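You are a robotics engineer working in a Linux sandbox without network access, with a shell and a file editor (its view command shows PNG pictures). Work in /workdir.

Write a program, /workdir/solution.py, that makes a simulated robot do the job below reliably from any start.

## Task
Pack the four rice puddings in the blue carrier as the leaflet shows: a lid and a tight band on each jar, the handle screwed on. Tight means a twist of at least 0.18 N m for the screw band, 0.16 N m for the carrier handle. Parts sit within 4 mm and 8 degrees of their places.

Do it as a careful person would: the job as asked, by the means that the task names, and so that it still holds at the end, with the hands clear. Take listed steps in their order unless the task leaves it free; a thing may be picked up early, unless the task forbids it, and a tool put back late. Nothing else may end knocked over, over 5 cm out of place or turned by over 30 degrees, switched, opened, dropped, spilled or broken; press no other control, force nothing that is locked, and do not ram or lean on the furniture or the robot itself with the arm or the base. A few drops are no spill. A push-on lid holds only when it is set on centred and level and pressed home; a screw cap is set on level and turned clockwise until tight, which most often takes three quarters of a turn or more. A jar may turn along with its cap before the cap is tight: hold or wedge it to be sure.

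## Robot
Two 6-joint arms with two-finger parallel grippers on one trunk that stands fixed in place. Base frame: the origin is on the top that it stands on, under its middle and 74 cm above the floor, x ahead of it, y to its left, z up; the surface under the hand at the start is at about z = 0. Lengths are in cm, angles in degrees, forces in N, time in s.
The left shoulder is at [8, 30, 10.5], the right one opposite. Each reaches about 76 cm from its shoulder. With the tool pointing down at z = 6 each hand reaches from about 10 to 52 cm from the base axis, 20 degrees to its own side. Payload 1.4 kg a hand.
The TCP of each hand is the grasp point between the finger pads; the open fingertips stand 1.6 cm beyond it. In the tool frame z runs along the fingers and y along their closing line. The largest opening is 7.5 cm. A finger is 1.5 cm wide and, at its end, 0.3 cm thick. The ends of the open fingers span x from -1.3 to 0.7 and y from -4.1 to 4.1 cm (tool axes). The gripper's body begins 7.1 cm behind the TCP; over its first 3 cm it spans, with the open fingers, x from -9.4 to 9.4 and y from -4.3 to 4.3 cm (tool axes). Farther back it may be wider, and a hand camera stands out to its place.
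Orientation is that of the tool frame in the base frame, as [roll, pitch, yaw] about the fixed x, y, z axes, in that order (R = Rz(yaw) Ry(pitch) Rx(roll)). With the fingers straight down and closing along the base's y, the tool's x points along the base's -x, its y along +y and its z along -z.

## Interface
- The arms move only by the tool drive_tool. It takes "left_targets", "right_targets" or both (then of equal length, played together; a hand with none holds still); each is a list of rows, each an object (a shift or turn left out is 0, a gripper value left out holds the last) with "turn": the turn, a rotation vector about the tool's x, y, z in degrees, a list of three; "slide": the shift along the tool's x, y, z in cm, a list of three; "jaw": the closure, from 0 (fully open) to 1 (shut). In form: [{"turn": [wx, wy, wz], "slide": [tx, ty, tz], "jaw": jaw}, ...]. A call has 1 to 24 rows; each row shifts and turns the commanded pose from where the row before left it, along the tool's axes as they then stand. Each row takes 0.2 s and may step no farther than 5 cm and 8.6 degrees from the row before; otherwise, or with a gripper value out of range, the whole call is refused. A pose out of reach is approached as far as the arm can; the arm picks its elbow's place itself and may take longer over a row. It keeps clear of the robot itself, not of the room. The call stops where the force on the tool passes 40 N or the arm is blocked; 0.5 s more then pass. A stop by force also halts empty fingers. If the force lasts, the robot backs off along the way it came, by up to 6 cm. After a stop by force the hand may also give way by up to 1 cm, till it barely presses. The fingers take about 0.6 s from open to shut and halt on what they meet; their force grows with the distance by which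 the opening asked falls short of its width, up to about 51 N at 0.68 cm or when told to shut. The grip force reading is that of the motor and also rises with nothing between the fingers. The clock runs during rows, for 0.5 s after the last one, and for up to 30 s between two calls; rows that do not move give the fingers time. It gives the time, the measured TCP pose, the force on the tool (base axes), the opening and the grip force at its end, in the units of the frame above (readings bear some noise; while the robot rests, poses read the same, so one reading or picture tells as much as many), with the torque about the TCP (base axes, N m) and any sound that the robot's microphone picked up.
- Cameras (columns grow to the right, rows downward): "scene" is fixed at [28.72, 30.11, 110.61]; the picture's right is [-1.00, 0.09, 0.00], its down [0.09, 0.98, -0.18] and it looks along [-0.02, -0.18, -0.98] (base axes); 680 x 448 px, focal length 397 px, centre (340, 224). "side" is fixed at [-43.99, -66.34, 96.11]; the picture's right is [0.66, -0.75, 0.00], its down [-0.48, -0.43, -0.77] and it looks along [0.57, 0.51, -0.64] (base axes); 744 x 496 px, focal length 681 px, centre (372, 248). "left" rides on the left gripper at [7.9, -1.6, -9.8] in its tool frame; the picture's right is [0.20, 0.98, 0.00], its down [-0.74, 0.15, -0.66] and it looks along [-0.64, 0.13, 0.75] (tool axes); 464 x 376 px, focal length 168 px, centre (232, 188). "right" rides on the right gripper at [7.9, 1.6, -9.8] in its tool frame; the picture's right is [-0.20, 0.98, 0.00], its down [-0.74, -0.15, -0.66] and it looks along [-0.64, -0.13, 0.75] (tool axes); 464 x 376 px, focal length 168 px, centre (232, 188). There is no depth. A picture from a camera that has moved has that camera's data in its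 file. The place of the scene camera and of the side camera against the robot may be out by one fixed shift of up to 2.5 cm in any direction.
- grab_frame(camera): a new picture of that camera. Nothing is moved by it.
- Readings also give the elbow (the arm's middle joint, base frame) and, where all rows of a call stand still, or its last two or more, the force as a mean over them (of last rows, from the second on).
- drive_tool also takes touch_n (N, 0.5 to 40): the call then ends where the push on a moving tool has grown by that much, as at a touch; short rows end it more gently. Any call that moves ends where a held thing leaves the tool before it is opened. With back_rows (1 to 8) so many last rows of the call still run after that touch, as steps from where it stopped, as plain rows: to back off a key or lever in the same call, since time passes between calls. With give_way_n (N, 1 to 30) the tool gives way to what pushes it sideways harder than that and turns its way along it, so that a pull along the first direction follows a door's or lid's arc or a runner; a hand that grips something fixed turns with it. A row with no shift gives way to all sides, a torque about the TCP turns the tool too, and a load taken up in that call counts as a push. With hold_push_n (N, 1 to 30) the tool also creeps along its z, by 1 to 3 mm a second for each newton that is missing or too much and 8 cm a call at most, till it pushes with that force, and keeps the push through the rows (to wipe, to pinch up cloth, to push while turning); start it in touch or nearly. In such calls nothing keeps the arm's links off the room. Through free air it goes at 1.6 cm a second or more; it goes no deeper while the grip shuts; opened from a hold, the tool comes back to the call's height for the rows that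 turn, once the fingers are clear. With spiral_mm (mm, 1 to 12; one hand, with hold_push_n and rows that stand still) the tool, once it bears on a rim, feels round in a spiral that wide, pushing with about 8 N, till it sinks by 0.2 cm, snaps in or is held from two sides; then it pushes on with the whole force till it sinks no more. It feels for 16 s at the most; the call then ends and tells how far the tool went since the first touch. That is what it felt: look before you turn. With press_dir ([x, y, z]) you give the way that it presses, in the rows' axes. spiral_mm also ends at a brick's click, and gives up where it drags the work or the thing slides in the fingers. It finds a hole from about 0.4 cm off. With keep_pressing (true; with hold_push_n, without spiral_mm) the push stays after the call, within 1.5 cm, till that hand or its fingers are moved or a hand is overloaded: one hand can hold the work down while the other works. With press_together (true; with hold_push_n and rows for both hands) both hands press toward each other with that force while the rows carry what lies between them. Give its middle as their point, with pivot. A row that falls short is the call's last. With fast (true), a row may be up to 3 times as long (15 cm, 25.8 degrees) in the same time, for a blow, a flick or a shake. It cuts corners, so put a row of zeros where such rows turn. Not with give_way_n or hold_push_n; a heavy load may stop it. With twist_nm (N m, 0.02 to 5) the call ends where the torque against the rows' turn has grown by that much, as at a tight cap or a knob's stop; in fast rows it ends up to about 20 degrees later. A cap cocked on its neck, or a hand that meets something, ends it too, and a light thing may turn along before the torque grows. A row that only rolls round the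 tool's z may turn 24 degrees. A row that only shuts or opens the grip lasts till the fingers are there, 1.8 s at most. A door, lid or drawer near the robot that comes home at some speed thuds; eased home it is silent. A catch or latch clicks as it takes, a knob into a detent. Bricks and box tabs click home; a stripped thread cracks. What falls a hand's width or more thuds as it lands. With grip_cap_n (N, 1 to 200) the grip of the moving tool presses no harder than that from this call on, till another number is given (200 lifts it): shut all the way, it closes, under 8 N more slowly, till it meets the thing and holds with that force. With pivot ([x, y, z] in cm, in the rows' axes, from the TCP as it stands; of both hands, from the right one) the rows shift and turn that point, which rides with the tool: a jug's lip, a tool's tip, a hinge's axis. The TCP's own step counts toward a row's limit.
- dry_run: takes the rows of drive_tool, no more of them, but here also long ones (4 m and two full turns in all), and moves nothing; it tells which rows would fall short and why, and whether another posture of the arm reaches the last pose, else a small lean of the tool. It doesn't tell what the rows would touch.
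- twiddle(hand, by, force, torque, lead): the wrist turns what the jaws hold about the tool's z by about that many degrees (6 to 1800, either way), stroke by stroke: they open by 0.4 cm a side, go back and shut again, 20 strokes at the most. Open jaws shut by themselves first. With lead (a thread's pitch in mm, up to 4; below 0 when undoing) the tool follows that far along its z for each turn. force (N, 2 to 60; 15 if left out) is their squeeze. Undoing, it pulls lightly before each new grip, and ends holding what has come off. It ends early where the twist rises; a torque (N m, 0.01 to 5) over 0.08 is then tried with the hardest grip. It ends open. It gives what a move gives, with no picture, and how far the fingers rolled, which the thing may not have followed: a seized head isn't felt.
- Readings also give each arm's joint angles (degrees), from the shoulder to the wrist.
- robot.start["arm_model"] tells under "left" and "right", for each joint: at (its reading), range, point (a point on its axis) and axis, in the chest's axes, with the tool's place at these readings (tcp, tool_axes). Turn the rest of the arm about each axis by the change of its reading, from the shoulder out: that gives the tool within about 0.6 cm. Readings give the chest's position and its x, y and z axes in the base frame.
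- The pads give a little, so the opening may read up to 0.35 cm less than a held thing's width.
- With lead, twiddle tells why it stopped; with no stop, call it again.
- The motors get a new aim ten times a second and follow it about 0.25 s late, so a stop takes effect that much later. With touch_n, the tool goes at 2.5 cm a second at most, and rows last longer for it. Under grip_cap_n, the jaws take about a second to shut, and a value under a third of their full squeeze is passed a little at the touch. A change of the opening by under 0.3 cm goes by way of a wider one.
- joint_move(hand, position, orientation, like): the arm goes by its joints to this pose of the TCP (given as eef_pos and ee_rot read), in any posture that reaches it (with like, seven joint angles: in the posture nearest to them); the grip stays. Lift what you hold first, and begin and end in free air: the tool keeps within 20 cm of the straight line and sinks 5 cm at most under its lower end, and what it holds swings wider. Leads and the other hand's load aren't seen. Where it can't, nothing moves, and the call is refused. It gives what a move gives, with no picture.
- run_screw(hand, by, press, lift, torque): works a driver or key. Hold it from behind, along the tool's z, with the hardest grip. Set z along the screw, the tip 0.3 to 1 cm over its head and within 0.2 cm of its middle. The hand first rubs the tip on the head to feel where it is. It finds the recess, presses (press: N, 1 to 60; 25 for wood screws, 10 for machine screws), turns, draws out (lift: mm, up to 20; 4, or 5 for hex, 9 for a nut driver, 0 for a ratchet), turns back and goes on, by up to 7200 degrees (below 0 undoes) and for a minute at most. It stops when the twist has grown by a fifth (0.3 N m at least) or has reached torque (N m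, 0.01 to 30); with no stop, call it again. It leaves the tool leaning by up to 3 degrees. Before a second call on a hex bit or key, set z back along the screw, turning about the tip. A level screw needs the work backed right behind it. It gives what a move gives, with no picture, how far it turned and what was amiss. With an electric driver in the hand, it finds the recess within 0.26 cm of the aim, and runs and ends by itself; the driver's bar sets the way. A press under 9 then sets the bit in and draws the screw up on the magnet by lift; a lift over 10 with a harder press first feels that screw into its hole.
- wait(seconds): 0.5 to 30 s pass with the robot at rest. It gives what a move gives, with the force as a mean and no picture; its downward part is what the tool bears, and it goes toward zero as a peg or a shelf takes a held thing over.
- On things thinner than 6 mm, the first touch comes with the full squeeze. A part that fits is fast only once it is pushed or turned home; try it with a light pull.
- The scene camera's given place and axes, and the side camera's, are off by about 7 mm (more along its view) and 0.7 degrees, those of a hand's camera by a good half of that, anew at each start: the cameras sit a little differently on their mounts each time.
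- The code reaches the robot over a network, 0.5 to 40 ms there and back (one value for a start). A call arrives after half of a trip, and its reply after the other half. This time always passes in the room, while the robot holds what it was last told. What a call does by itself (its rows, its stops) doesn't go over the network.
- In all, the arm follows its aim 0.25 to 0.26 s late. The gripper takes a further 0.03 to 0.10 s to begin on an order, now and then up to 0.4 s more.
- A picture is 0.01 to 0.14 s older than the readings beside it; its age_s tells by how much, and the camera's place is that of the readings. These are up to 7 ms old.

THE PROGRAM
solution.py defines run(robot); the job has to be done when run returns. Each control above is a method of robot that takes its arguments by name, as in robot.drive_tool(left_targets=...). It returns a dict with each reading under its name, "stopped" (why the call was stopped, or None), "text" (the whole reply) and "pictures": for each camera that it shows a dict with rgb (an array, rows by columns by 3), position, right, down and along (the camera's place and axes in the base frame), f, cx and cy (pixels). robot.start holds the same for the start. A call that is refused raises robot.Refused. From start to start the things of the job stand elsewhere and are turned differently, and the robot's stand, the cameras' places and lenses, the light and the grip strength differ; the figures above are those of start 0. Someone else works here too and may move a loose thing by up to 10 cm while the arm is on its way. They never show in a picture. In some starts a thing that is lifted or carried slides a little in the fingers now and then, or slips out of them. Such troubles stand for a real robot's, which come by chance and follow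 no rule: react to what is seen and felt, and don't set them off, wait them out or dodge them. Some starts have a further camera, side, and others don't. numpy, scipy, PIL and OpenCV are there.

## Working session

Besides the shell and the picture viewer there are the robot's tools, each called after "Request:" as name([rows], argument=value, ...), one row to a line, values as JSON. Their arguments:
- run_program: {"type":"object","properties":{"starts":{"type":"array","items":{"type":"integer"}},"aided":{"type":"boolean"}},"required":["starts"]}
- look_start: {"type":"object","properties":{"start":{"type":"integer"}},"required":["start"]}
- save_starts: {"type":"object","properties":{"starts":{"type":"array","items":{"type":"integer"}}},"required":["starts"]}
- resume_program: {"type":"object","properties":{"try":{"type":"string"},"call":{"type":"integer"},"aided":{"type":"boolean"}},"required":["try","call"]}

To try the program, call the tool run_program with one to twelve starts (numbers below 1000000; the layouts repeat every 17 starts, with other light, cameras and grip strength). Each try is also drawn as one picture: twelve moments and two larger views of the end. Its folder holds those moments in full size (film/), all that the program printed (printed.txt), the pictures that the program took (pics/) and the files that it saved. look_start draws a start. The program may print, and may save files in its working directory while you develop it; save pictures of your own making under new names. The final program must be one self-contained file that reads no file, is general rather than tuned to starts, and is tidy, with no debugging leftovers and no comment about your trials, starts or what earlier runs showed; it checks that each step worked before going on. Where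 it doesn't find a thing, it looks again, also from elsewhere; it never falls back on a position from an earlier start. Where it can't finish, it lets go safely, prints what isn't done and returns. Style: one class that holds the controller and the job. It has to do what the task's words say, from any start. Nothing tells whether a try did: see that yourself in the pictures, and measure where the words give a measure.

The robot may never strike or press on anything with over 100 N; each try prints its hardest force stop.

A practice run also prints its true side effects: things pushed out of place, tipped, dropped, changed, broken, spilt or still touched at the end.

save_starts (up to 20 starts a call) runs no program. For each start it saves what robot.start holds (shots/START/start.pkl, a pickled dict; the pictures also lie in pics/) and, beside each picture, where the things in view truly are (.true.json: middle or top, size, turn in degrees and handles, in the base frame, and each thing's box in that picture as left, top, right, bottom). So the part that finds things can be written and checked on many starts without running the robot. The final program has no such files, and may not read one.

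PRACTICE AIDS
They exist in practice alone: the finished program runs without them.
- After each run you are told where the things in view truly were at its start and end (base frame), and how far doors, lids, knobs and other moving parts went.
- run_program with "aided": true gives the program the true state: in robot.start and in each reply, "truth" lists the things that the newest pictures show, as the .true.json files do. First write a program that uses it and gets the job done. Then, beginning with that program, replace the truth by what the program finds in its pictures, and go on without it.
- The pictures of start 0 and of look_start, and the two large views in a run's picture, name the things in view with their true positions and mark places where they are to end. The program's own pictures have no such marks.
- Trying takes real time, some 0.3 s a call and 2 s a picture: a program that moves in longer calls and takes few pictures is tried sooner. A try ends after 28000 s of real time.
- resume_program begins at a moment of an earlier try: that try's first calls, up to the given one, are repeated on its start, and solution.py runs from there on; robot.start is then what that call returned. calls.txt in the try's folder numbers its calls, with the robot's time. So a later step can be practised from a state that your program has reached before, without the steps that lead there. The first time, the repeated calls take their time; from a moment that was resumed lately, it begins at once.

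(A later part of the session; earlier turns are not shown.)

```bash
cd /workdir && cat t64.py; echo -----; cat t65.py; echo ----; cat src/c_fit.py
```

```text
from dev import *
L=loadlids(); I=[]
for v in L:
    e=v.mid-place(v.tool@v.old@along(Z,1.1))
    if v.seat and v.k==0 and norm(e[:2])>.33: I.append(big(v,LID,v.tool@v.old,w=76,n=340,norm_=85))
tile(I[:12],4)
-----
from dev import *
L=[v for v in loadlids() if v.seat and v.k==0]
def fh(view,hold,others,spread,pen,kind=LID):
    gripped, last = view.tool @ hold.first, view.tool @ hold.pose
    pads = view.tool @ along(Z, .8) @ about(Y, (hold.grip.lean - 180) * DEG)
    view, corners = Record(**{**vars(view), 'open': view.open.copy()}), carry(hold.first, corners_of(kind))
    before_fingers = corners[corners[:, 0] >= min(.7, corners[:, 0].max())]
    fill_hull(view.open, project(view, carry(view.tool, before_fingers)), 1, grow=1)
    higher = [other for other in others if middle_of(other)[2] > last[2, 3]]
    sight = sight_of(view, kind, in_front(view, place(last), higher)); fits=[]
    for guess in [last] + [along(Z, -slide) @ pads @ about(Y, swing * DEG) @ inv(pads) @ gripped for slide, swing in grid(np.arange(0, min(kind.height / 2, 2.5), .6), (0, -8, 8, -17, 17))]:
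        fit = fit_pose([sight], guess, spread, (7, 4, 3, 2, 1.2, 1)[2 * (guess is last):], pivot=pads); st=step_of(inv(last)@fit.pose)
        fits.append((fit.score + pen[0] * (norm(st[:3])<.9 and norm(st[3:])<pen[1]*DEG), fit))
    return max(fits, key=lambda fit: fit[0])[1],pads
P=[50,90,97,99,100]

for k in (JAR,LID,BAND,HANDLE):
  r=8 if k is BAND else 1.5
  for sp,pen in [((.4,.1,.4,r,4,4),(.04,8)),((1,.1,1,r,4,4),(.04,8)),((1,.1,1,r,8,4),(.04,8)),((1,.1,1,r,8,4),(.06,5))][int(sys.argv[1])::2]:
    E=[];T=[]
    for v in L:
        if v.kind!=k.name: continue
        f,pads=fh(v,v.hold,v.others,sp,pen,k); E.append((v.mid-place(f.pose@along(Z,k.height/2)))@pads[:3,:3]); T.append(abs(tilt_of(f.pose)/DEG-v.tilt))
    E=np.array(E); print(k.name,sp,pen,len(E),'xy',np.percentile(norm(E[:,:2],axis=1),P),'mean',E.mean(0),'sd',E.std(0),'tilt',np.percentile(T,[50,97,100]),sum(np.array(T)>4),flush=True)
----


def silhouette(piece, eye):
    """A piece's outline as a loop of rays from the eye, and the outward normal of each link."""
    rays = piece.corners - eye
    ahead = unit(np.clip(0, rays.min(0), rays.max(0)))
    across = unit(np.cross(ahead, [.48, .6, .64]))
    flat = rays @ np.c_[across, np.cross(ahead, across)] / np.maximum(rays @ ahead, 1e-3)[:, None]
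    order = cv2.convexHull(flat.astype(np.float32), returnPoints=False).ravel()
    rays = rays[np.r_[order, order[0]]]
    return rays, unit(np.cross(rays[1:], rays[:-1]))


def contour(view, kind, pose):
    """Points on a thing's edges in its own frame, a pixel's length across each, and the piece it is of."""
    eye = place(inv(pose) @ view.eye)
    outlines = [silhouette(piece, eye) for piece in kind.pieces]
    found = []
    for index, (piece, (loop, normals)) in enumerate(zip(kind.pieces, outlines)):
        run = np.r_[0, np.cumsum(norm(np.diff(unit(loop), axis=0), axis=1))] * view.focal
        marks = np.arange(0.5, run[-1], max(2.0, run[-1] / 150))
        rays = np.stack([np.interp(marks, run, column) for column in loop.T], -1)
        across = normals[np.searchsorted(run, marks) - 1] * norm(rays, axis=1, keepdims=True) / view.focal
        keep = np.full(len(rays), piece.above < eye[2] < piece.below)
        for other in piece.behind:
            keep &= (unit(rays) @ outlines[other][1].T).max(1) * view.focal > 0.5
        for other in piece.within:
            keep &= (unit(rays) @ outlines[other][1].T).max(1) * view.focal < -2
        found.append((rays[keep] + eye, across[keep], np.full(keep.sum(), index)))
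    return [np.concatenate(column) for column in zip(*found)]


def middle_of(thing):
    return place(thing.pose @ along(Z, thing.kind.height / 2))


def sight_of(view, kind, hiders=(), offset=np.eye(4)):
    """A view of a kind of thing, with a mask of where neither the hand nor any of the hiders is."""
    mask = view.open.copy()
    for thing in hiders:
        for part in thing.kind.pieces:
            fill_hull(mask, project(view, carry(thing.pose, part.corners)), 0, grow=1)
    return Record(view=view, kind=kind, mask=mask, offset=offset)


def match_edges(sight, pose, reach):
    """For each edge point in sight: how far off the likeliest edge of the picture lies, and how good it is."""
    view, kind = sight.view, sight.kind
    points, across, owner = contour(view, kind, pose @ sight.offset)
    points, across = carry(sight.offset, points), across @ sight.offset[:3, :3].T
    seen = sees(view, carry(pose, points), sight.mask)
    if seen.sum() < 8:
        return None
    points, across, owner = points[seen], across[seen], owner[seen]
    span = np.ceil(2 * reach) + 2.5
    offsets = np.arange(-span, span + .1, .5)
    colours = sample(view.image, project(view, carry(pose, points[:, None] + offsets[:, None] * across[:, None])),
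                     cv2.INTER_CUBIC)
    slope = norm(colours[:, 6:-2] - colours[:, 2:-6], axis=2)
    before, peak, after = slope[:, :-2], slope[:, 1:-1], slope[:, 2:]
    tone = kind.tone(*tint(colours, view.arm.white))
    inside, outside = tone[:, 1:-9], tone[:, 9:-1]
    inner, outer = np.array([piece.sides for piece in kind.pieces])[owner].T[..., None]
    contrast = peak / (kind.faint * (colours[:, 5:-5].mean(2) + 40))
    quality = (((peak >= before) & (peak > after)) * contrast ** 2 / (1 + contrast ** 2)
               * (1 - abs(inner) * abs(inside - (inner > 0))) * (1 - abs(outer) * abs(outside - (outer > 0))))
    offsets = offsets[5:-5] + .25 * (before - after) / np.minimum(before - 2 * peak + after, -1e-3)
    best = np.arange(len(points)), (quality * np.exp(-.5 * (offsets / reach) ** 2)).argmax(1)
    pull = across / (across ** 2).sum(1, keepdims=True)
    return Record(offsets=offsets[best].clip(-span, span), quality=quality[best], profile=quality, share=seen.mean(),
                  slopes=np.c_[pull, np.cross(points, pull)])


DICE = np.random.default_rng(0).normal(size=(1500, 6)) * np.linspace(0, 1, 1500)[:, None] ** .25


def likeliest_step(slopes, profile, stiffness, reach):
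    """Tries many steps of a pose at once, and gives the one that puts most of its points on edges."""
    profile = cv2.blur(cv2.dilate(profile.astype(np.float32), np.ones((1, 4))), (4, 1), anchor=(1, 0))
    profile[:, [0, -1]] = profile.mean()
    steps = DICE @ np.linalg.cholesky(inv(slopes.T @ slopes / len(slopes) / (.7 * reach) ** 2 + stiffness)).T
    rows = np.arange(0, len(slopes), 1 + len(slopes) // 300)
    columns = (2 * steps @ slopes[rows].T + profile.shape[1] / 2).clip(0, profile.shape[1] - 1).astype(int)
    return steps[np.argsort(profile[rows, columns].sum(1))[-1]]


def fit_pose(sights, pose, spread, reaches, prior=None, pivot=None):
    """Moves a thing's pose till its edges lie on those in the pictures.

    The spread says how far (cm, degrees) it may lie from the prior, in the table's axes or at a
    pivot's; the reaches say how far edges are sought in each round. The score, from 0 to 1, is the
    share of edges that were found.
    """
    prior = pose if prior is None else prior
    local = inv(shift(place(prior)) if pivot is None else pivot) @ prior
    turn = local[:3, :3]
    scaled = np.block([[turn, np.cross(place(local), turn.T).T], [0 * turn, turn]])
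    scaled /= (spread * ERROR_UNITS[BASE])[:, None]
    stiffness = scaled.T @ scaled
    fit = Record(pose=pose, score=0.0, scores=np.zeros(0), count=0, share=0.0, certainty=0 * stiffness)
    for reach in reaches:
        matches = [m for m in (match_edges(sight, fit.pose, reach) for sight in sights) if m]
        if not matches:
            fit.score = 0.0
            break
        slopes, offsets, quality, profile = (np.concatenate([getattr(m, name) for m in matches])
                                             for name in ('slopes', 'offsets', 'quality', 'profile'))
        if reach > 3:
            fit.pose = fit.pose @ pose_of(likeliest_step(slopes, profile, stiffness, reach))
            continue
        away, step = step_of(inv(prior) @ fit.pose), np.zeros(6)
        for scale in (reach, .7 * reach, .5 * reach, .4 * reach):
            weights = quality / (1 + ((offsets - slopes @ step) / scale) ** 2) ** 2 / (4 * max(1.0, scale ** 2))
            fit.certainty = slopes.T * weights @ slopes
            step = np.linalg.solve(fit.certainty + stiffness, slopes.T @ (weights * offsets) - stiffness @ away)
        fit.pose = fit.pose @ pose_of(step)
        hits = [m.quality * np.exp(-.5 * ((m.offsets - m.slopes @ step) / .8) ** 2) for m in matches]
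        fit.score, fit.scores = np.concatenate(hits).mean(), np.array([hit.mean() for hit in hits])
        fit.count, fit.share = len(quality), max(m.share for m in matches)
    return fit
```

```bash
cd /workdir; ls; cat mk.sh; wc -l src/*
```

```text
__pycache__
calfit.py
calmodel.py
dev.py
e1.py
e2.py
e3.py
e4.py
e5.py
ed.py
exp5.py
exp6.py
exp7.py
exp8.py
fake.py
fall
final_019.py
final_024.py
holds.pkl
kin.py
lg.sh
lids.pkl
mk.sh
o.pkl
o1.txt
o2.txt
off11.py
off3.py
old
pics
pool.pkl
puts.pkl
runs
scenes.pkl
seats0.pkl
seats1.pkl
shots
sm.py
solution.py
src
src_014
src_015
src_017
src_019
src_024
src_ctx3
start0
t1.py
t10.py
t11.py
t12.py
t13.py
t14.py
t15.py
t16.py
t17.py
t18.py
t19.py
t2.py
t20.py
t21.py
t22.py
t23.py
t24.py
t25.py
t26.py
t27.py
t28.py
t3.py
t30.py
t31.py
t32.py
t33.py
t34.py
t35.py
t36.py
t37.py
t38.py
t39.py
t4.py
t40.py
t41.py
t42.py
t43.py
t44.py
t45.py
t46.py
t47.py
t48.py
t49.py
t5.py
t50.py
t51.py
t52.py
t53.py
t54.py
t55.py
t56.py
t57.py
t58.py
t59.py
t6.py
t60.py
t61.py
t62.py
t63.py
t64.py
t65.py
t66.py
t67.py
t68.py
t69.py
t7.py
t70.py
t71.py
t72.py
t73.py
t74.py
t75.py
t76.py
t77.py
t8.py
t9.py
tail.py
truth.py
v
xcore.py
#!/bin/bash
cd /workdir; if [ "$1" = final ]; then cat src/*.py > solution.py; else cat src/*.py tail.py > solution.py; fi; python -m py_compile solution.py
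  190 src/a_kin.py
   54 src/b_view.py
  120 src/c_fit.py
  170 src/d_kinds.py
  112 src/e_cal.py
  240 src/f_find.py
  253 src/g_plan.py
  564 src/h_job.py
 1703 total
```

```bash
cd /workdir; cat src/f_find.py; cat t65.py
```

```text
# ---------------------------------------------------------------------------- finding the things

TABLE_LOW, TABLE_HIGH, CELL = (4, -68), (64, 72), .3
CLUTTER_CELL = 1.5
ROBOT_FEET = np.array([(6, 30), (6, -30), (0, 0)])


def table_votes(views, height, measure, steepness=1):
    """The mean over all views of what they show on a level plane; steep views may count more."""
    points = plane(TABLE_LOW, TABLE_HIGH, CELL, height).astype(np.float32)
    total, weights = 0, .3 ** steepness
    for view in views:
        rays, pixels = place(view.eye).astype(np.float32) - points, project(view, points)
        weight = sample(view.open, pixels) * (25 * rays[..., 2] / np.einsum('ijk,ijk->ij', rays, rays)) ** steepness
        total, weights = total + weight * measure(view, sample(view.image, pixels)), weights + weight
    return total / weights


def tone_votes(views, height, tone):
    return table_votes(views, height, lambda view, colours: tone(*tint(colours, view.arm.white)))


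def edge_directions(view, colours):
    """Edges as complex numbers of twice their angle, so that dark-to-light and light-to-dark agree."""
    shade = np.log(colours + 20)
    doubled = ((cv2.Sobel(shade, -1, 0, 1) + 1j * cv2.Sobel(shade, -1, 1, 0)) ** 2).sum(2)
    return doubled / (abs(doubled) + .5)


def ring_votes(views, height, radii):
    edges = table_votes(views, height, edge_directions, steepness=3)
    around = plane((-3.3, -3.3), (3.4, 3.4), CELL, 0) @ [1, 1j, 0]
    stencil = np.exp(2j * np.angle(around)) * sum(np.exp(-.5 * ((abs(around) - r) / .2) ** 2) for r in radii)
    stencil /= abs(stencil).sum()
    return cv2.filter2D(edges.real, -1, stencil.real) + cv2.filter2D(edges.imag, -1, stencil.imag)


def blobs(votes, radius):
    near, far = (cv2.GaussianBlur(votes, (0, 0), share * radius / CELL) for share in (.4, 1.6))
    return near - far


def peaks(votes, count, apart=3.0):
    points = plane(TABLE_LOW, TABLE_HIGH, CELL, 0)
    highest = votes == cv2.dilate(votes, np.ones((2 * int(apart / CELL) + 1,) * 2))
    return points[highest][np.argsort(-votes[highest])[:count]]


def board_edge(spot, things):
    """How far a spot lies outside the nearest board, and the way that leads off that board."""
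    edges = [(np.inf, X)]
    for board in (thing for thing in things if thing.kind is BOARD):
        local = place(inv(board.pose) @ shift(spot))[:2]
        side = (abs(local) - (14, 13)).argmax()
        edges.append(((abs(local) - (14, 13)).max(), np.sign(local[side]) * board.pose[:3, side]))
    return min(edges, key=lambda edge: edge[0])


def rests(kind, spot, things):
    """The ways in which a thing may stand with its middle over a spot: on the table, a board or its edge."""
    outside, way = board_edge(spot, things)
    poses = [shift(spot)] * int(outside > .5) + [shift(spot + Z)] * int(outside < 2)
    for tilt in np.array([13, 23]) * DEG if -1 < outside < 5 else ():
        poses.append(shift(spot + np.sin(tilt) * (2.4 * Z - kind.height / 2 * way)) @ about(np.cross(Z, way), tilt))
    return [pose @ about(Z, yaw * DEG) for pose in poses for yaw in ((0, 30, 60) if kind is JAR else (0,))]


def tumbled(kind, yaw, tilt, roll):
    """The pose of a thing that is so turned, with its middle over the origin and its lowest point level with it."""
    pose = about(Z, yaw * DEG) @ about(Y, tilt * DEG) @ about(Z, roll * DEG) @ along(Z, -kind.height / 2)
    return along(Z, -carry(pose, corners_of(kind))[:, 2].min()) @ pose


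def carrier_edge(spot, things):
    """How far a spot lies outside the carrier, which is the first of the things."""
    return abs(place(inv(things[0].pose) @ shift(spot))[:2]).max() - 9.5


def floor_at(spot, things):
    """The height of the table, the board or the carrier's deck at a spot."""
    return DECK if carrier_edge(spot, things) < 0 else 1.0 * (board_edge(spot, things)[0] < 0)


def fallen_guesses(views, kind, things, found):
    """Lists of poses, one list for each doubtful find and each further place to which a thing may have fallen."""
    parts = [thing for thing in things if is_part(thing)] + found
    views = [Record(**{**vars(view), 'open': sight_of(view, kind, parts).mask}) for view in views]
    heights = np.add((0, 1, DECK), {'jar': 3, 'lid': 1.2, 'band': 1.5, 'handle': 1.6}[kind.name])
    if kind is BAND:
        votes = [ring_votes(views, height, (1.6, 2.65)) for height in heights]
    else:
        votes = [blobs(tone_votes(views, height, cream_tone if kind is JAR else kind.tone), 2.8) for height in heights]
    poses = [tumbled(kind, yaw, tilt, roll) for tilt in kind.tumbles for roll in kind.rolls
             for yaw in np.linspace(0, 360, 1 + int(12 * np.sin(tilt * DEG)), endpoint=False)]
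    feet = [min(carry(pose, corners_of(kind)), key=lambda corner: corner[2]) for pose in poses]
    doubtful = [middle_of(thing) * [1, 1, 0] for thing in found if thing.score < .72]
    for spot in (*doubtful, *peaks(np.max(votes, 0), 3)):
        yield [shift(spot + floor_at(spot + foot, things) * Z) @ pose for foot, pose in zip(feet, poses)]


def guesses(views, kind, things):
    """Lists of poses, one list for each place where a thing of this kind may be."""
    if kind is BOARD:
        votes, points = tone_votes(views, 1, board_tone)[::2, ::2], plane(TABLE_LOW, TABLE_HIGH, CELL, 0)[::2, ::2]
        for _ in range(3):
            pose = best_rectangle(votes, points, (14, 13), np.arange(0, 180, 3) * DEG)[1]
            votes = votes * (abs(carry(inv(pose), points)).max(-1) > 14)
            yield [pose, pose @ about(Z, 90 * DEG)]
    elif kind is JAR:
        rims = np.max([ring_votes(views, height, (1.9, 2.2, 2.7)) for height in (5.2, 6.2)], 0)
        for spot in peaks(blobs(tone_votes(views, 3.5, cream_tone), 3) + .5 * blobs(rims, 1.5), 10):
            yield rests(kind, spot, things)
    elif kind is LID:
        for spot in peaks(blobs(tone_votes(views, 1.5, mint_tone), 2.2), 8):
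            yield rests(kind, spot, things) + [shift(spot + Z) @ about(X, 3 * DEG)]
    elif kind is BAND:
        for spot in peaks(np.max([ring_votes(views, height, (1.6, 2.65)) for height in (1.6, 2.1, 2.6)], 0), 10):
            yield rests(kind, spot, things) + [shift(spot + Z) @ about(X, 3 * DEG)]
    else:
        low, middle, high = (tone_votes(views, height, brown_tone) for height in (2, 7, 11))
        for spot in peaks(np.minimum(blobs(high, 1.8), blobs(middle, 1.8)), 3):
            yield rests(kind, spot, things)
        points, low = plane(TABLE_LOW, TABLE_HIGH, CELL, 0), low - .5 * middle
        for _ in range(4):
            pose = best_rectangle(low, points, (6, 1.3), np.arange(0, 180, 8) * DEG)[1]
            low = low * (norm(points - place(pose), axis=-1) > 4)
            yield [pose @ along(Z, 1.9) @ about(Y, way * 87 * DEG) @ along(Z, slide - 6.1)
                   for way in (1, -1) for slide in (-1.5, 0, 1.5)]


def in_front(view, spot, things):
    """The parts that are nearer to the eye than a spot."""
    eye = place(view.eye)
    return [thing for thing in things if is_part(thing)
            and 0 < (middle_of(thing) - eye) @ unit(spot - eye) < norm(spot - eye) - 1.2]


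def best_views(views, spot, count=8):
    clear = [view for view in views if sees(view, spot + grid((-1.5, 1.5), (-1.5, 1.5), (0,))).all()]
    return sorted(clear, key=lambda view: norm(place(view.eye) - spot))[:count]


def leeway(pose):
    """How far a fit may take a thing from a guess: what stands level stays so."""
    return (2, 2, .08, .3, .3, 30) if is_level(pose) else (2, 2, .5, 12, 12, 30)


def refit(sights, pose, spread):
    """Fits a thing whose pose is roughly known. A jar's turn shows only faintly, so several are tried."""
    turns = np.array([0, -15, 15, -30, 30, 45] if sights and sights[0].kind is JAR else [0]) * DEG
    return max((fit_pose(sights, turned, spread, (5, 3, 2, 1.2, 1, 1)) for turned in pose @ about(Z, turns)),
               key=lambda fit: fit.score)


def fit_loose(sights, pose, things):
    """Fits a thing from close by. One that seemed to lean or hover a little may stand level after all."""
    spot, upright = place(pose) * [1, 1, 0], (1, 1, .08, .5, .5, 10)
    level = shift(spot + floor_at(spot, things) * Z) @ about(Z, yaw_of(pose))
    fit = refit(sights, pose, upright if is_level(pose) else (1, 1, .15, 2, 2, 10))
    standing = refit(sights, level, upright) if alike(level, pose) else fit
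    return standing if standing.score > fit.score - .05 else fit


def cocked(kind, pose):
    """The poses in which a thing may have caught on the edge of its seat."""
    aside, rise, tilt = kind.caught
    return pose @ about(Z, QUARTERS) @ shift([0, aside, rise]) @ about(X, tilt * DEG) @ about(Z, -QUARTERS)


def perched(kind, jar):
    """The poses in which a lid or a band may hang aslant or lie upside down on top of a jar."""
    yaws, tilts = grid(np.arange(0, 360, 45), (35, 165)).T * DEG
    return (shift(place(jar.pose) + 7.2 * Z) @ about(Z, yaws) @ along(X, 2.2 * np.sin(tilts)) @ about(Y, tilts)
            @ along(Z, -kind.height / 2))


def fit_seated(sights, thing):
    """Fits a thing in its seat. It counts as aslant only if that fits clearly better."""
    reaches = 4, 3, 2, 1.2, 1, 1
    level = fit_pose(sights, thing.pose, (.4, .4, .4, 1, 1, 3), reaches)
    aslant = [fit_pose(sights, guess, (.4, .4, .3, 4, 4, 3), reaches) for guess in cocked(thing.kind, thing.pose)]
    return max(level, *aslant, key=lambda fit: fit.score + .02 * (fit is level))


def fit_hold(view, hold, others):
    """Fits a held thing, which may have slid down in the fingers or swung between them; a band may also sit askew."""
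    kind, gripped, last = hold.thing.kind, view.tool @ hold.first, view.tool @ hold.pose
    pads = view.tool @ along(Z, .8) @ about(Y, (hold.grip.lean - 180) * DEG)
    view, corners = Record(**{**vars(view), 'open': view.open.copy()}), carry(hold.first, corners_of(kind))
    before_fingers = corners[corners[:, 0] >= min(.7, corners[:, 0].max())]
    fill_hull(view.open, project(view, carry(view.tool, before_fingers)), 1, grow=1)
    view.open[[0, 1, 2, -3, -2, -1]] = view.open[:, [0, 1, 2, -3, -2, -1]] = 0
    higher = [other for other in others if middle_of(other)[2] > last[2, 3]]
    sight = sight_of(view, kind, in_front(view, place(last), higher))
    fits = []
    for guess in [last] + [along(Z, -slide) @ pads @ about(Y, swing * DEG) @ inv(pads) @ gripped
                           for slide, swing in grid(np.arange(0, min(kind.height / 2, 2.5), .6), (0, -8, 8, -17, 17))]:
        fit = fit_pose([sight], guess, kind.slack, (7, 4, 3, 2, 1.2, 1)[2 * (guess is last):], pivot=pads)
        fits.append((fit.score + .04 * alike(fit.pose, last), fit))
    return max(fits, key=lambda fit: fit[0])[1]


def find_all(views, kind, things, places):
    """The things of a kind that the views show at these places."""
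    found = []
    for poses in places:
        spot = place(poses[0] @ along(Z, kind.height / 2))
        sights = [sight_of(view, kind, in_front(view, spot, things)) for view in best_views(views, spot)]
        fits = []
        for pose in poses:
            rough = fit_pose(sights[:5], pose, leeway(pose), (7, 4, 2, 1.5))
            fits.append((rough.score, rough.pose, pose))
        fits = [fit_pose(sights, rough, leeway(pose), (3.5, 2, 1.2, 1, 1), prior=pose)
                for _, rough, pose in sorted(fits, key=lambda fit: -fit[0])[:3]]
        fit = max(fits, key=lambda f: f.score + .05 * (np.sin(tilt_of(f.pose)) < .4 * DEG))
        if kind is JAR and fit.score > .5:
            fit = refit(sights, fit.pose, leeway(fit.pose))
        if fit.score > .56 and len(fit.scores) > 1 and norm(ROBOT_FEET - place(fit.pose)[:2], axis=1).min() > 7:
            found.append(Record(kind=kind, pose=fit.pose, score=fit.score))
    return found


def clutter_distances(views, things):
    """A grid of distances to whatever else stands around the work: all that is never seen as wood or wall."""
    shape = np.ceil(np.r_[np.subtract(TABLE_HIGH, TABLE_LOW), 30] / CLUTTER_CELL).astype(int)
    points = CLUTTER_CELL * (np.moveaxis(np.indices(shape), 0, -1) + .5) + np.r_[TABLE_LOW, 0]
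    seen = empty = 0
    for view in views:
        red, blue = tint(cv2.blur(view.image, (3, 3)), view.arm.white)
        seen = seen + sees(view, points)
        empty = empty + sees(view, points, view.open * (blue < -.11) * (red < -.85 * blue))
    known = [carry(thing.pose, 1.4 * thing.kind.pieces[0].corners if thing.kind is not BOARD
                   else thing.kind.pieces[0].corners)[:, :2] for thing in things]
    work = np.zeros(shape[:2], np.uint8)
    fill_hull(work, ((np.vstack(known + [ROBOT_FEET * [1, 1.3]]) - TABLE_LOW) / CLUTTER_CELL - .5)[:, ::-1], 1, grow=1)
    solid = binary_opening((seen >= 3) & (empty < .08 * seen) & (work == 0)[..., None], np.ones((2, 2, 1)))
    solid[0, 0, 0] = True
    return CLUTTER_CELL * (distance_transform_edt(~solid) - .5)
from dev import *
L=[v for v in loadlids() if v.seat and v.k==0]
def fh(view,hold,others,spread,pen,kind=LID):
    gripped, last = view.tool @ hold.first, view.tool @ hold.pose
    pads = view.tool @ along(Z, .8) @ about(Y, (hold.grip.lean - 180) * DEG)
    view, corners = Record(**{**vars(view), 'open': view.open.copy()}), carry(hold.first, corners_of(kind))
    before_fingers = corners[corners[:, 0] >= min(.7, corners[:, 0].max())]
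    fill_hull(view.open, project(view, carry(view.tool, before_fingers)), 1, grow=1)
    higher = [other for other in others if middle_of(other)[2] > last[2, 3]]
    sight = sight_of(view, kind, in_front(view, place(last), higher)); fits=[]
    for guess in [last] + [along(Z, -slide) @ pads @ about(Y, swing * DEG) @ inv(pads) @ gripped for slide, swing in grid(np.arange(0, min(kind.height / 2, 2.5), .6), (0, -8, 8, -17, 17))]:
        fit = fit_pose([sight], guess, spread, (7, 4, 3, 2, 1.2, 1)[2 * (guess is last):], pivot=pads); st=step_of(inv(last)@fit.pose)
        fits.append((fit.score + pen[0] * (norm(st[:3])<.9 and norm(st[3:])<pen[1]*DEG), fit))
    return max(fits, key=lambda fit: fit[0])[1],pads
P=[50,90,97,99,100]

for k in (JAR,LID,BAND,HANDLE):
  r=8 if k is BAND else 1.5
  for sp,pen in [((.4,.1,.4,r,4,4),(.04,8)),((1,.1,1,r,4,4),(.04,8)),((1,.1,1,r,8,4),(.04,8)),((1,.1,1,r,8,4),(.06,5))][int(sys.argv[1])::2]:
    E=[];T=[]
    for v in L:
        if v.kind!=k.name: continue
        f,pads=fh(v,v.hold,v.others,sp,pen,k); E.append((v.mid-place(f.pose@along(Z,k.height/2)))@pads[:3,:3]); T.append(abs(tilt_of(f.pose)/DEG-v.tilt))
    E=np.array(E); print(k.name,sp,pen,len(E),'xy',np.percentile(norm(E[:,:2],axis=1),P),'mean',E.mean(0),'sd',E.std(0),'tilt',np.percentile(T,[50,97,100]),sum(np.array(T)>4),flush=True)
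```

```bash
cd /workdir; cat dev.py; cat src/d_kinds.py | sed -n 100,170p; nproc; ls runs
```

```text
import glob,pickle,sys,time,os
os.environ['OMP_NUM_THREADS']='1'; os.environ['OPENBLAS_NUM_THREADS']='1'
for f in sorted(glob.glob('/workdir/src/*.py')): exec(compile(open(f).read(),f,'exec'))
np.set_printoptions(precision=2,suppress=True,linewidth=220)
def load(run):
    V=[Record(**v) for v in pickle.load(open(f'runs/{run}/views.pkl','rb'))]
    A={h:Record(name=h,base=shift([6,30*s,10.5]),errors=USUAL_ERRORS.copy()) for h,s in(('left',1),('right',-1))}
    seen={}
    for v in V:
        v.arm=A[v.arm]; v.m=v.arm.mount=inv(v.tool)@v.eye; aim_view(v); v.open=open_pixels(v)
        for t in v.truth or []: seen[(t['name'],tuple(np.round(t['centre'])))]=t
    for a in A.values():
        a.white=white_of([v for v in V if v.arm is a]); a.mount=pose_of(np.mean([step_of(v.m) for v in V if v.arm is a],0))
    return list(A.values()),V,[seen[k] for k in sorted(seen)]
def draw(view,kind,pose,im,k=1,col=(0,255,0),o=(0,0)):
    p=carry(pose,contour(view,kind,pose)[0]); p=p[sees(view,p)]
    for u in project(view,p): cv2.circle(im,tuple(((u-o+.5)*k-.5).round().astype(int).tolist()),0,col,-1)
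def tile(I,n,name='v/a.png'):
    I=list(I)
    while len(I)%n: I.append(I[0]*0)
    cv2.imwrite(name,np.vstack([np.hstack(I[i:i+n]) for i in range(0,len(I),n)])[...,::-1])
def loadcal(run):
    A,V,T=load(run); E,C=pickle.load(open(f'runs/{run}/cal.pkl','rb'))
    for a,e in zip(A,E): a.errors=e
    for v in V: aim_view(v)
    tc=[t for t in T if t['name']=='jar carrier'][0]; dy=((yaw_of(C)/DEG-tc['yaw']+45)%90-45)*DEG
    G=shift(place(C))@about(Z,dy)@shift([-tc['centre'][0],-tc['centre'][1],0])
    for t in T: t['c']=carry(G,np.array([t['centre']]))[0]; t['k']=t['name'].split()[-1]; t['y']=t.get('yaw',0)*DEG+dy
    return A,V,T,C
KIND={'jar':JAR,'lid':LID,'band':BAND,'handle':HANDLE}
def crop(v,kind,P,n=150,w=None,over=True):
    c=carry(P,np.array([[0,0,kind.height/2]])); u=project(v,c)[0]; w=w or int(np.abs(project(v,carry(P,np.vstack([p.corners for p in kind.pieces])))-u).max()*2.5)
    o=u-(w-1)/2; im=cv2.resize(cv2.getRectSubPix(v.image,(w,w),tuple(u)),(n,n),interpolation=cv2.INTER_CUBIC)
    if over: draw(v,kind,P,im,n/w,(0,0,255),o)
    return im
def truthfit(V,t,n=8):
    kind=KIND[t['k']]; W=sorted([v for v in V if sees(v,t['c']+grid((-2,2),(-2,2),(0,))).all()],key=lambda v:norm(place(v.eye)-t['c']))[:n]; S=[sight_of(v,kind) for v in W]
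    G=[shift(t['c'])@spin(t['tilt']*DEG*np.array([np.cos(a),np.sin(a),0]))@about(Z,t['y'])@along(Z,-kind.height/2) for a in (t['y']+np.arange(6)*np.pi/3 if 3<t['tilt']<60 else [t['y']])]
    return max([fit_pose(S,g,(1,1,1,10,10,10),(3,2,1.2,1,1)) for g in G],key=lambda f:f.score),W
KIND['board']=BOARD
def loadthings(run,C): return [Record(kind=KIND[k],pose=p) for k,p in pickle.load(open(f'runs/{run}/things.pkl','rb'))]+[Record(kind=CARRIER,pose=C)]
KIND['carrier']=CARRIER
def loadrun(run):
    A={h:Record(name=h,base=shift([6,30*s,10.5]),mirror=np.array([s,1,1,1,s,s]),failures=[],**c) for (h,s),c in zip((('left',1),('right',-1)),pickle.load(open(f'runs/{run}/cal.pkl','rb')))}
    for a,b in((A['left'],A['right']),(A['right'],A['left'])): a.other=b; a.joints=a.parked=PARKED*a.mirror
    V=[]; f=open(f'runs/{run}/views.pkl','rb')
    while True:
        try: v=Record(**pickle.load(f))
        except EOFError: break
        v.arm=A[v.arm]; aim_view(v); v.open=open_pixels(v); v.things=[Record(kind=KIND[k],pose=p,seat=s) for k,p,s in v.things]; V.append(v)
    return list(A.values()),V
def byn(V,n): return [v for v in V if v.n==n][0]
def big(v,k,P,w=80,n=400,over=True,norm_=97):
    c=carry(P,np.array([[0,0,k.height/2]])); u=project(v,c)[0].round()
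    im=cv2.getRectSubPix(v.image,(w,w),tuple(u-.5)).astype(float); im=(255*np.clip(im/np.percentile(im,norm_),0,1)**.8).astype(np.uint8)
    im=cv2.resize(im,(n,n),interpolation=cv2.INTER_CUBIC); p=carry(P,contour(v,k,P)[0]); p=p[sees(v,p)]
    for x in project(v,p) if over else (): cv2.circle(im,tuple(((x-u+w/2+.5)*n/w-.5).round().astype(int).tolist()),1,(255,0,0),-1)
    return im[::-1,::-1]
NAMES = {'jar': 'pudding jar', 'lid': 'pudding jar lid', 'band': 'screw band', 'handle': 'carrier handle', 'carrier': 'jar carrier'}
def tframe(V):
    v=[v for v in V if v.by=='pick'][0]; C=v.things[0].pose; tc=[t for w in V for t in w.truth if t['name']=='jar carrier'][0]
    return C,shift(place(C))@about(Z,((yaw_of(C)/DEG-tc['yaw']+45)%90-45)*DEG)@shift([-tc['centre'][0],-tc['centre'][1],0])
def tnear(v,G,name,p):
    L=[t for t in v.truth if t['name']==NAMES[name]]
    if not L: return np.full(3,np.nan),None
    t=min(L,key=lambda t:norm(carry(G,np.array([t['centre']]))[0]-p)); return carry(G,np.array([t['centre']]))[0],t
def loadfall(name):
    d=pickle.load(open(f'/workdir/fall/{name}.pkl','rb'))
    A={c['name']:Record(base=shift([6,30*s,10.5]),mirror=np.array([s,1,1,1,s,s]),failures=[],hold=None,**c) for s,c in zip((1,-1),d['arms'])}
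    for a,b in((A['left'],A['right']),(A['right'],A['left'])): a.other=b; a.joints=a.parked=PARKED*a.mirror
    V=[Record(**dict(v,arm=A[v['arm']])) for v in d['views']]
    for v in V: aim_view(v); v.open=open_pixels(v)
    job=PuddingPacker.__new__(PuddingPacker); job.arms=list(A.values()); job.things=[Record(kind=KIND[k],pose=p,seat=s,done=True,score=1,stray=False,riders=[]) for k,p,s in d['things']]; job.carrier=job.things[0]; job.dice=np.random.default_rng(0)
    order=['jar','lid','band','handle']; job.handled=set(order[:order.index(d['kind'])+1])
    return job,V,d['truth'],KIND[d['kind']]
FALLS=sorted(os.path.basename(f)[:-4] for f in glob.glob('/workdir/fall/*.pkl'))
def picview(run,name,arm,gap,play=np.zeros(6)):
    import json
    p=json.load(open(f'runs/{run}/pics/{name}.json')); im=cv2.imread(f'runs/{run}/pics/{name}.png')[...,::-1]
    eye=shift(p['position'])@spin(Rotation.from_matrix(np.transpose([p[k] for k in('right','down','along')])).as_rotvec())
    v=Record(arm=arm,image=np.ascontiguousarray(im),focal=p['f'],centre=np.array([p['cx'],p['cy']])-.5,joints=solve_joints(inv(arm.base)@eye@inv(arm.mount)),play=play,gap=gap,name=name)
    aim_view(v); v.open=open_pixels(v); return v
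def loadlids():
    L=[]
    for d in pickle.load(open('/workdir/lids.pkl','rb')):
        v=Record(**d,arm=Record(white=d['white'])); v.open=open_pixels(v); g=[g for g in KIND[v.kind].grips if g.lean==v.lean][0]
        v.hold=Record(thing=Record(kind=KIND[v.kind]),grip=g,first=inv(g.pose),pose=inv(g.pose)); v.others=[Record(kind=KIND[k],pose=p,seat=0) for k,p in v.others]; L.append(v)
    return L
            piece(rings((5.15, 2.2), (6.6, 2.2)), (0, 0), behind=[0]),
            piece(rings((5.15, 2.2), (6.6, 2.2)), (0, 0), within=[0], above=5.3),
            piece(rings((6.6, 1.9)), (0, 0), above=6.6),
            piece(rings((5.3, 1.78)), (0, 0), within=[3], above=6.6),
            piece(rings((5.1, 1.2), square=1.4), (0, 0), behind=[1], within=[0], above=5.1)],
    solids=[(1.4, 1.4, 1.2, 0, 5.1), (0, 0, 2.2, 4, 6.6)],
    grips=[grip(2.3 + abs(lean) / 100, lean, 5.2) for lean in (-50, -45, -40, -30, -20, -10, 0, 10, 20, 28, 36, 45, 55)]
    + [grip(3.4, lean, 5.2, 1, (-.1, 0, .8)) for lean in (-105, -90, -75, -65, -55, 55, 65, 75, 90, 105)]
    + [grip(3.2, lean, 6.3, 3, (-.1, 0, .8), yaw=45) for lean in (-105, -90, -75, -65, -55, 45, 55, 65, 75, 90, 105)],
    yaws=QUARTERS, slack=(.4, .1, .4, 1.5, 4, 4), squeeze=45, rise=5.5,
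    tumbles=(90, 55, 25), rolls=(0, 45), footing=(2.3, 26),
    seats=POCKETS, entry=1.7, caught=(.8, 1, 23), pitch=0, travel=0)
LID = Record(
    name='lid', tone=mint_tone, faint=.05, height=2.2, count=4, base=JAR,
    pieces=[piece(rings((.75, 2.25), (.92, 2.25), (1, 2.15)), (.8, -.8), behind=[1], above=.8),
            piece(rings((1, .69), (2.1, .64), (2.2, .52)), (.8, 0), above=.8),
            piece(rings((0, 1.5), (.25, 1.75), (.6, 1.8)), (.8, -.7), below=.8),
            piece(rings((.6, 2.2), (.92, 2.25)), (0, -.8), behind=[2], below=.8)],
    solids=[(0, 0, 2.25, 0, 1), (0, 0, .65, 0, 2.2)],
    grips=tip_grips(1.25, 1.3)
    + [grip(.78, lean, 4.5, 2, (0, 0, 1.1), final=False) for lean in (-140, -112, -97, 97, 120, 145, 170)],
    yaws=ANY_YAW, slack=(1, .1, 1, 1.5, 8, 4), squeeze=20, rise=3.5,
    tumbles=(143, 110, 65, 30, 0), rolls=(0,), footing=(1.5, 75),
    seats=POCKETS + 6 * Z, entry=.6, caught=(0, .4, 11), pitch=0, travel=0)
BAND = Record(
    name='band', tone=grey_tone, faint=.08, height=1.6, count=4, base=LID,
    pieces=[piece(rings((0, 2.69), (1.45, 2.62), (1.6, 2.55)), (.3, -.2)),
            piece(rings((1.6, 2.55)), (.7, 0), within=[0], above=1.6),
            piece(rings((1.6, 1.62)), (0, .7), above=1.6),
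            piece(rings((0, 2.3)), (0, .5), below=0),
            piece(rings((1.45, 1.62)), (0, .5), within=[3], below=0)],
    solids=[(0, 0, 2.65, 0, 1.6)],
    grips=tip_grips(.35, 5.25)
    + [grip(.8, lean, 5.25, 2, (pad, 0, 1.35), final=False)
       for lean, pad in ((-136, .25), (-90, 0), (90, 0), (148.5, -.25))],
    yaws=ANY_YAW, slack=(.4, .1, .4, 8, 4, 4), squeeze=30, rise=4.0,
    tumbles=(90, 180, 140, 35, 0), rolls=(0,), footing=(2.65, 55),
    seats=POCKETS + 5.7 * Z, entry=.9, caught=(0, .35, 10), pitch=.33, travel=.42)
HANDLE = Record(
    name='handle', tone=brown_tone, faint=.08, height=12.2, count=1, base=CARRIER,
    pieces=[piece(rings((0, 1.38), (1.6, 1.38), (2.05, .95)), (.7, -.4), behind=[1, 2]),
            piece(rings((2.05, .95), (8.9, .95)), (.7, -.4), behind=[0, 2]),
            piece(rings((8.9, .95), (10.1, 1.78), (11.45, 1.78), (12.2, 1.05)), (.7, -.4), behind=[1]),
            piece(rings((1.6, 1.38)), (.5, .5), behind=[1, 2], within=[0], above=1.6)],
    solids=[(0, 0, 1.4, 0, 2), (0, 0, 1, 0, 10), (0, 0, 1.8, 9.4, 12.2)],
    grips=[grip(10.85, lean, 3.6, pad=(-.4, 0, .2)) for lean in (5, 15, 24, 32, 40)]
    + [grip(10.85, lean, 3.6, pad=(-.3, 0, .6), final=lean < 50) for lean in (48, 56, 64, 72, 80, 90)]
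    + [grip(height, lean, 2.0, pad=(-.1, 0, .85), final=False)
       for height, lean in ((7.3, -105), (7.3, -90), (7.3, -75), (7.3, -65), (6.5, 73),
                            (4.4, 73), (4.4, 85), (4.4, 100), (6.5, 110), (6.5, 130))],
    yaws=ANY_YAW, slack=(.4, .1, .4, 1.5, 4, 4), squeeze=40, rise=4.0,
    tumbles=(89, 115, 70, 45, 20), rolls=(0,), footing=(1.35, 4),
    seats=DECK * Z[None], entry=.8, caught=(0, .35, 10), pitch=.15, travel=.5)
PARTS = JAR, LID, BAND, HANDLE


def is_part(thing):
    return any(thing.kind is kind for kind in PARTS)


def corners_of(kind):
    return np.vstack([each.corners for each in kind.pieces])


def shown_kind(thing):
    """A thing's kind, less what a pocket hides of it."""
    if thing.seat is None:
        return thing.kind
    floor = [-np.inf, -np.inf, DECK - thing.kind.seats[0, 2]]
    pieces = [Record(**{**vars(each), 'corners': np.maximum(each.corners, floor)}) for each in thing.kind.pieces]
    return Record(**{**vars(thing.kind), 'pieces': pieces})
2
002_start0
003_start11
003_start3
004_start3
005_start3
006_start3
007_start3
008_start11
008_start3
009_start0
009_start1
009_start10
009_start11
009_start2
009_start3
009_start4
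009_start5
009_start6
009_start7
009_start8
009_start9
010_start10
010_start9
011_start10
011_start9
012_start10
012_start9
013_start0
013_start1
013_start11
013_start12
013_start13
013_start14
013_start15
013_start16
013_start2
013_start3
013_start5
013_start7
014_start0
014_start10
014_start11
014_start15
014_start2
014_start4
014_start6
014_start7
014_start8
014_start9
015_start17
015_start18
015_start20
015_start22
015_start25
015_start28
015_start29
015_start30
016_start19
016_start21
016_start23
016_start24
016_start26
016_start31
016_start32
016_start33
017_start21
017_start23
017_start24
017_start26
017_start27
017_start32
017_start33
017_start34
018_start35
018_start36
018_start37
018_start38
018_start39
018_start40
018_start41
018_start42
018_start43
018_start44
019_start45
019_start46
019_start47
019_start48
019_start49
019_start50
019_start51
019_start52
019_start53
019_start54
019_start55
019_start56
020_start45
020_start54
020_start55
021_start10
021_start12
021_start13
021_start3
021_start4
021_start6
021_start7
021_start9
022_start1
022_start10
022_start12
022_start14
022_start15
022_start2
022_start3
022_start7
023_start0
023_start1
023_start10
023_start11
023_start12
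023_start16
023_start5
023_start8
024_start57
024_start58
024_start59
024_start60
024_start61
024_start62
024_start63
024_start64
024_start65
024_start66
024_start67
024_start68
025_start65
026_start65
027_start65
028_start54
028_start56
028_start59
028_start60
028_start62
028_start64
028_start65
028_start68
```

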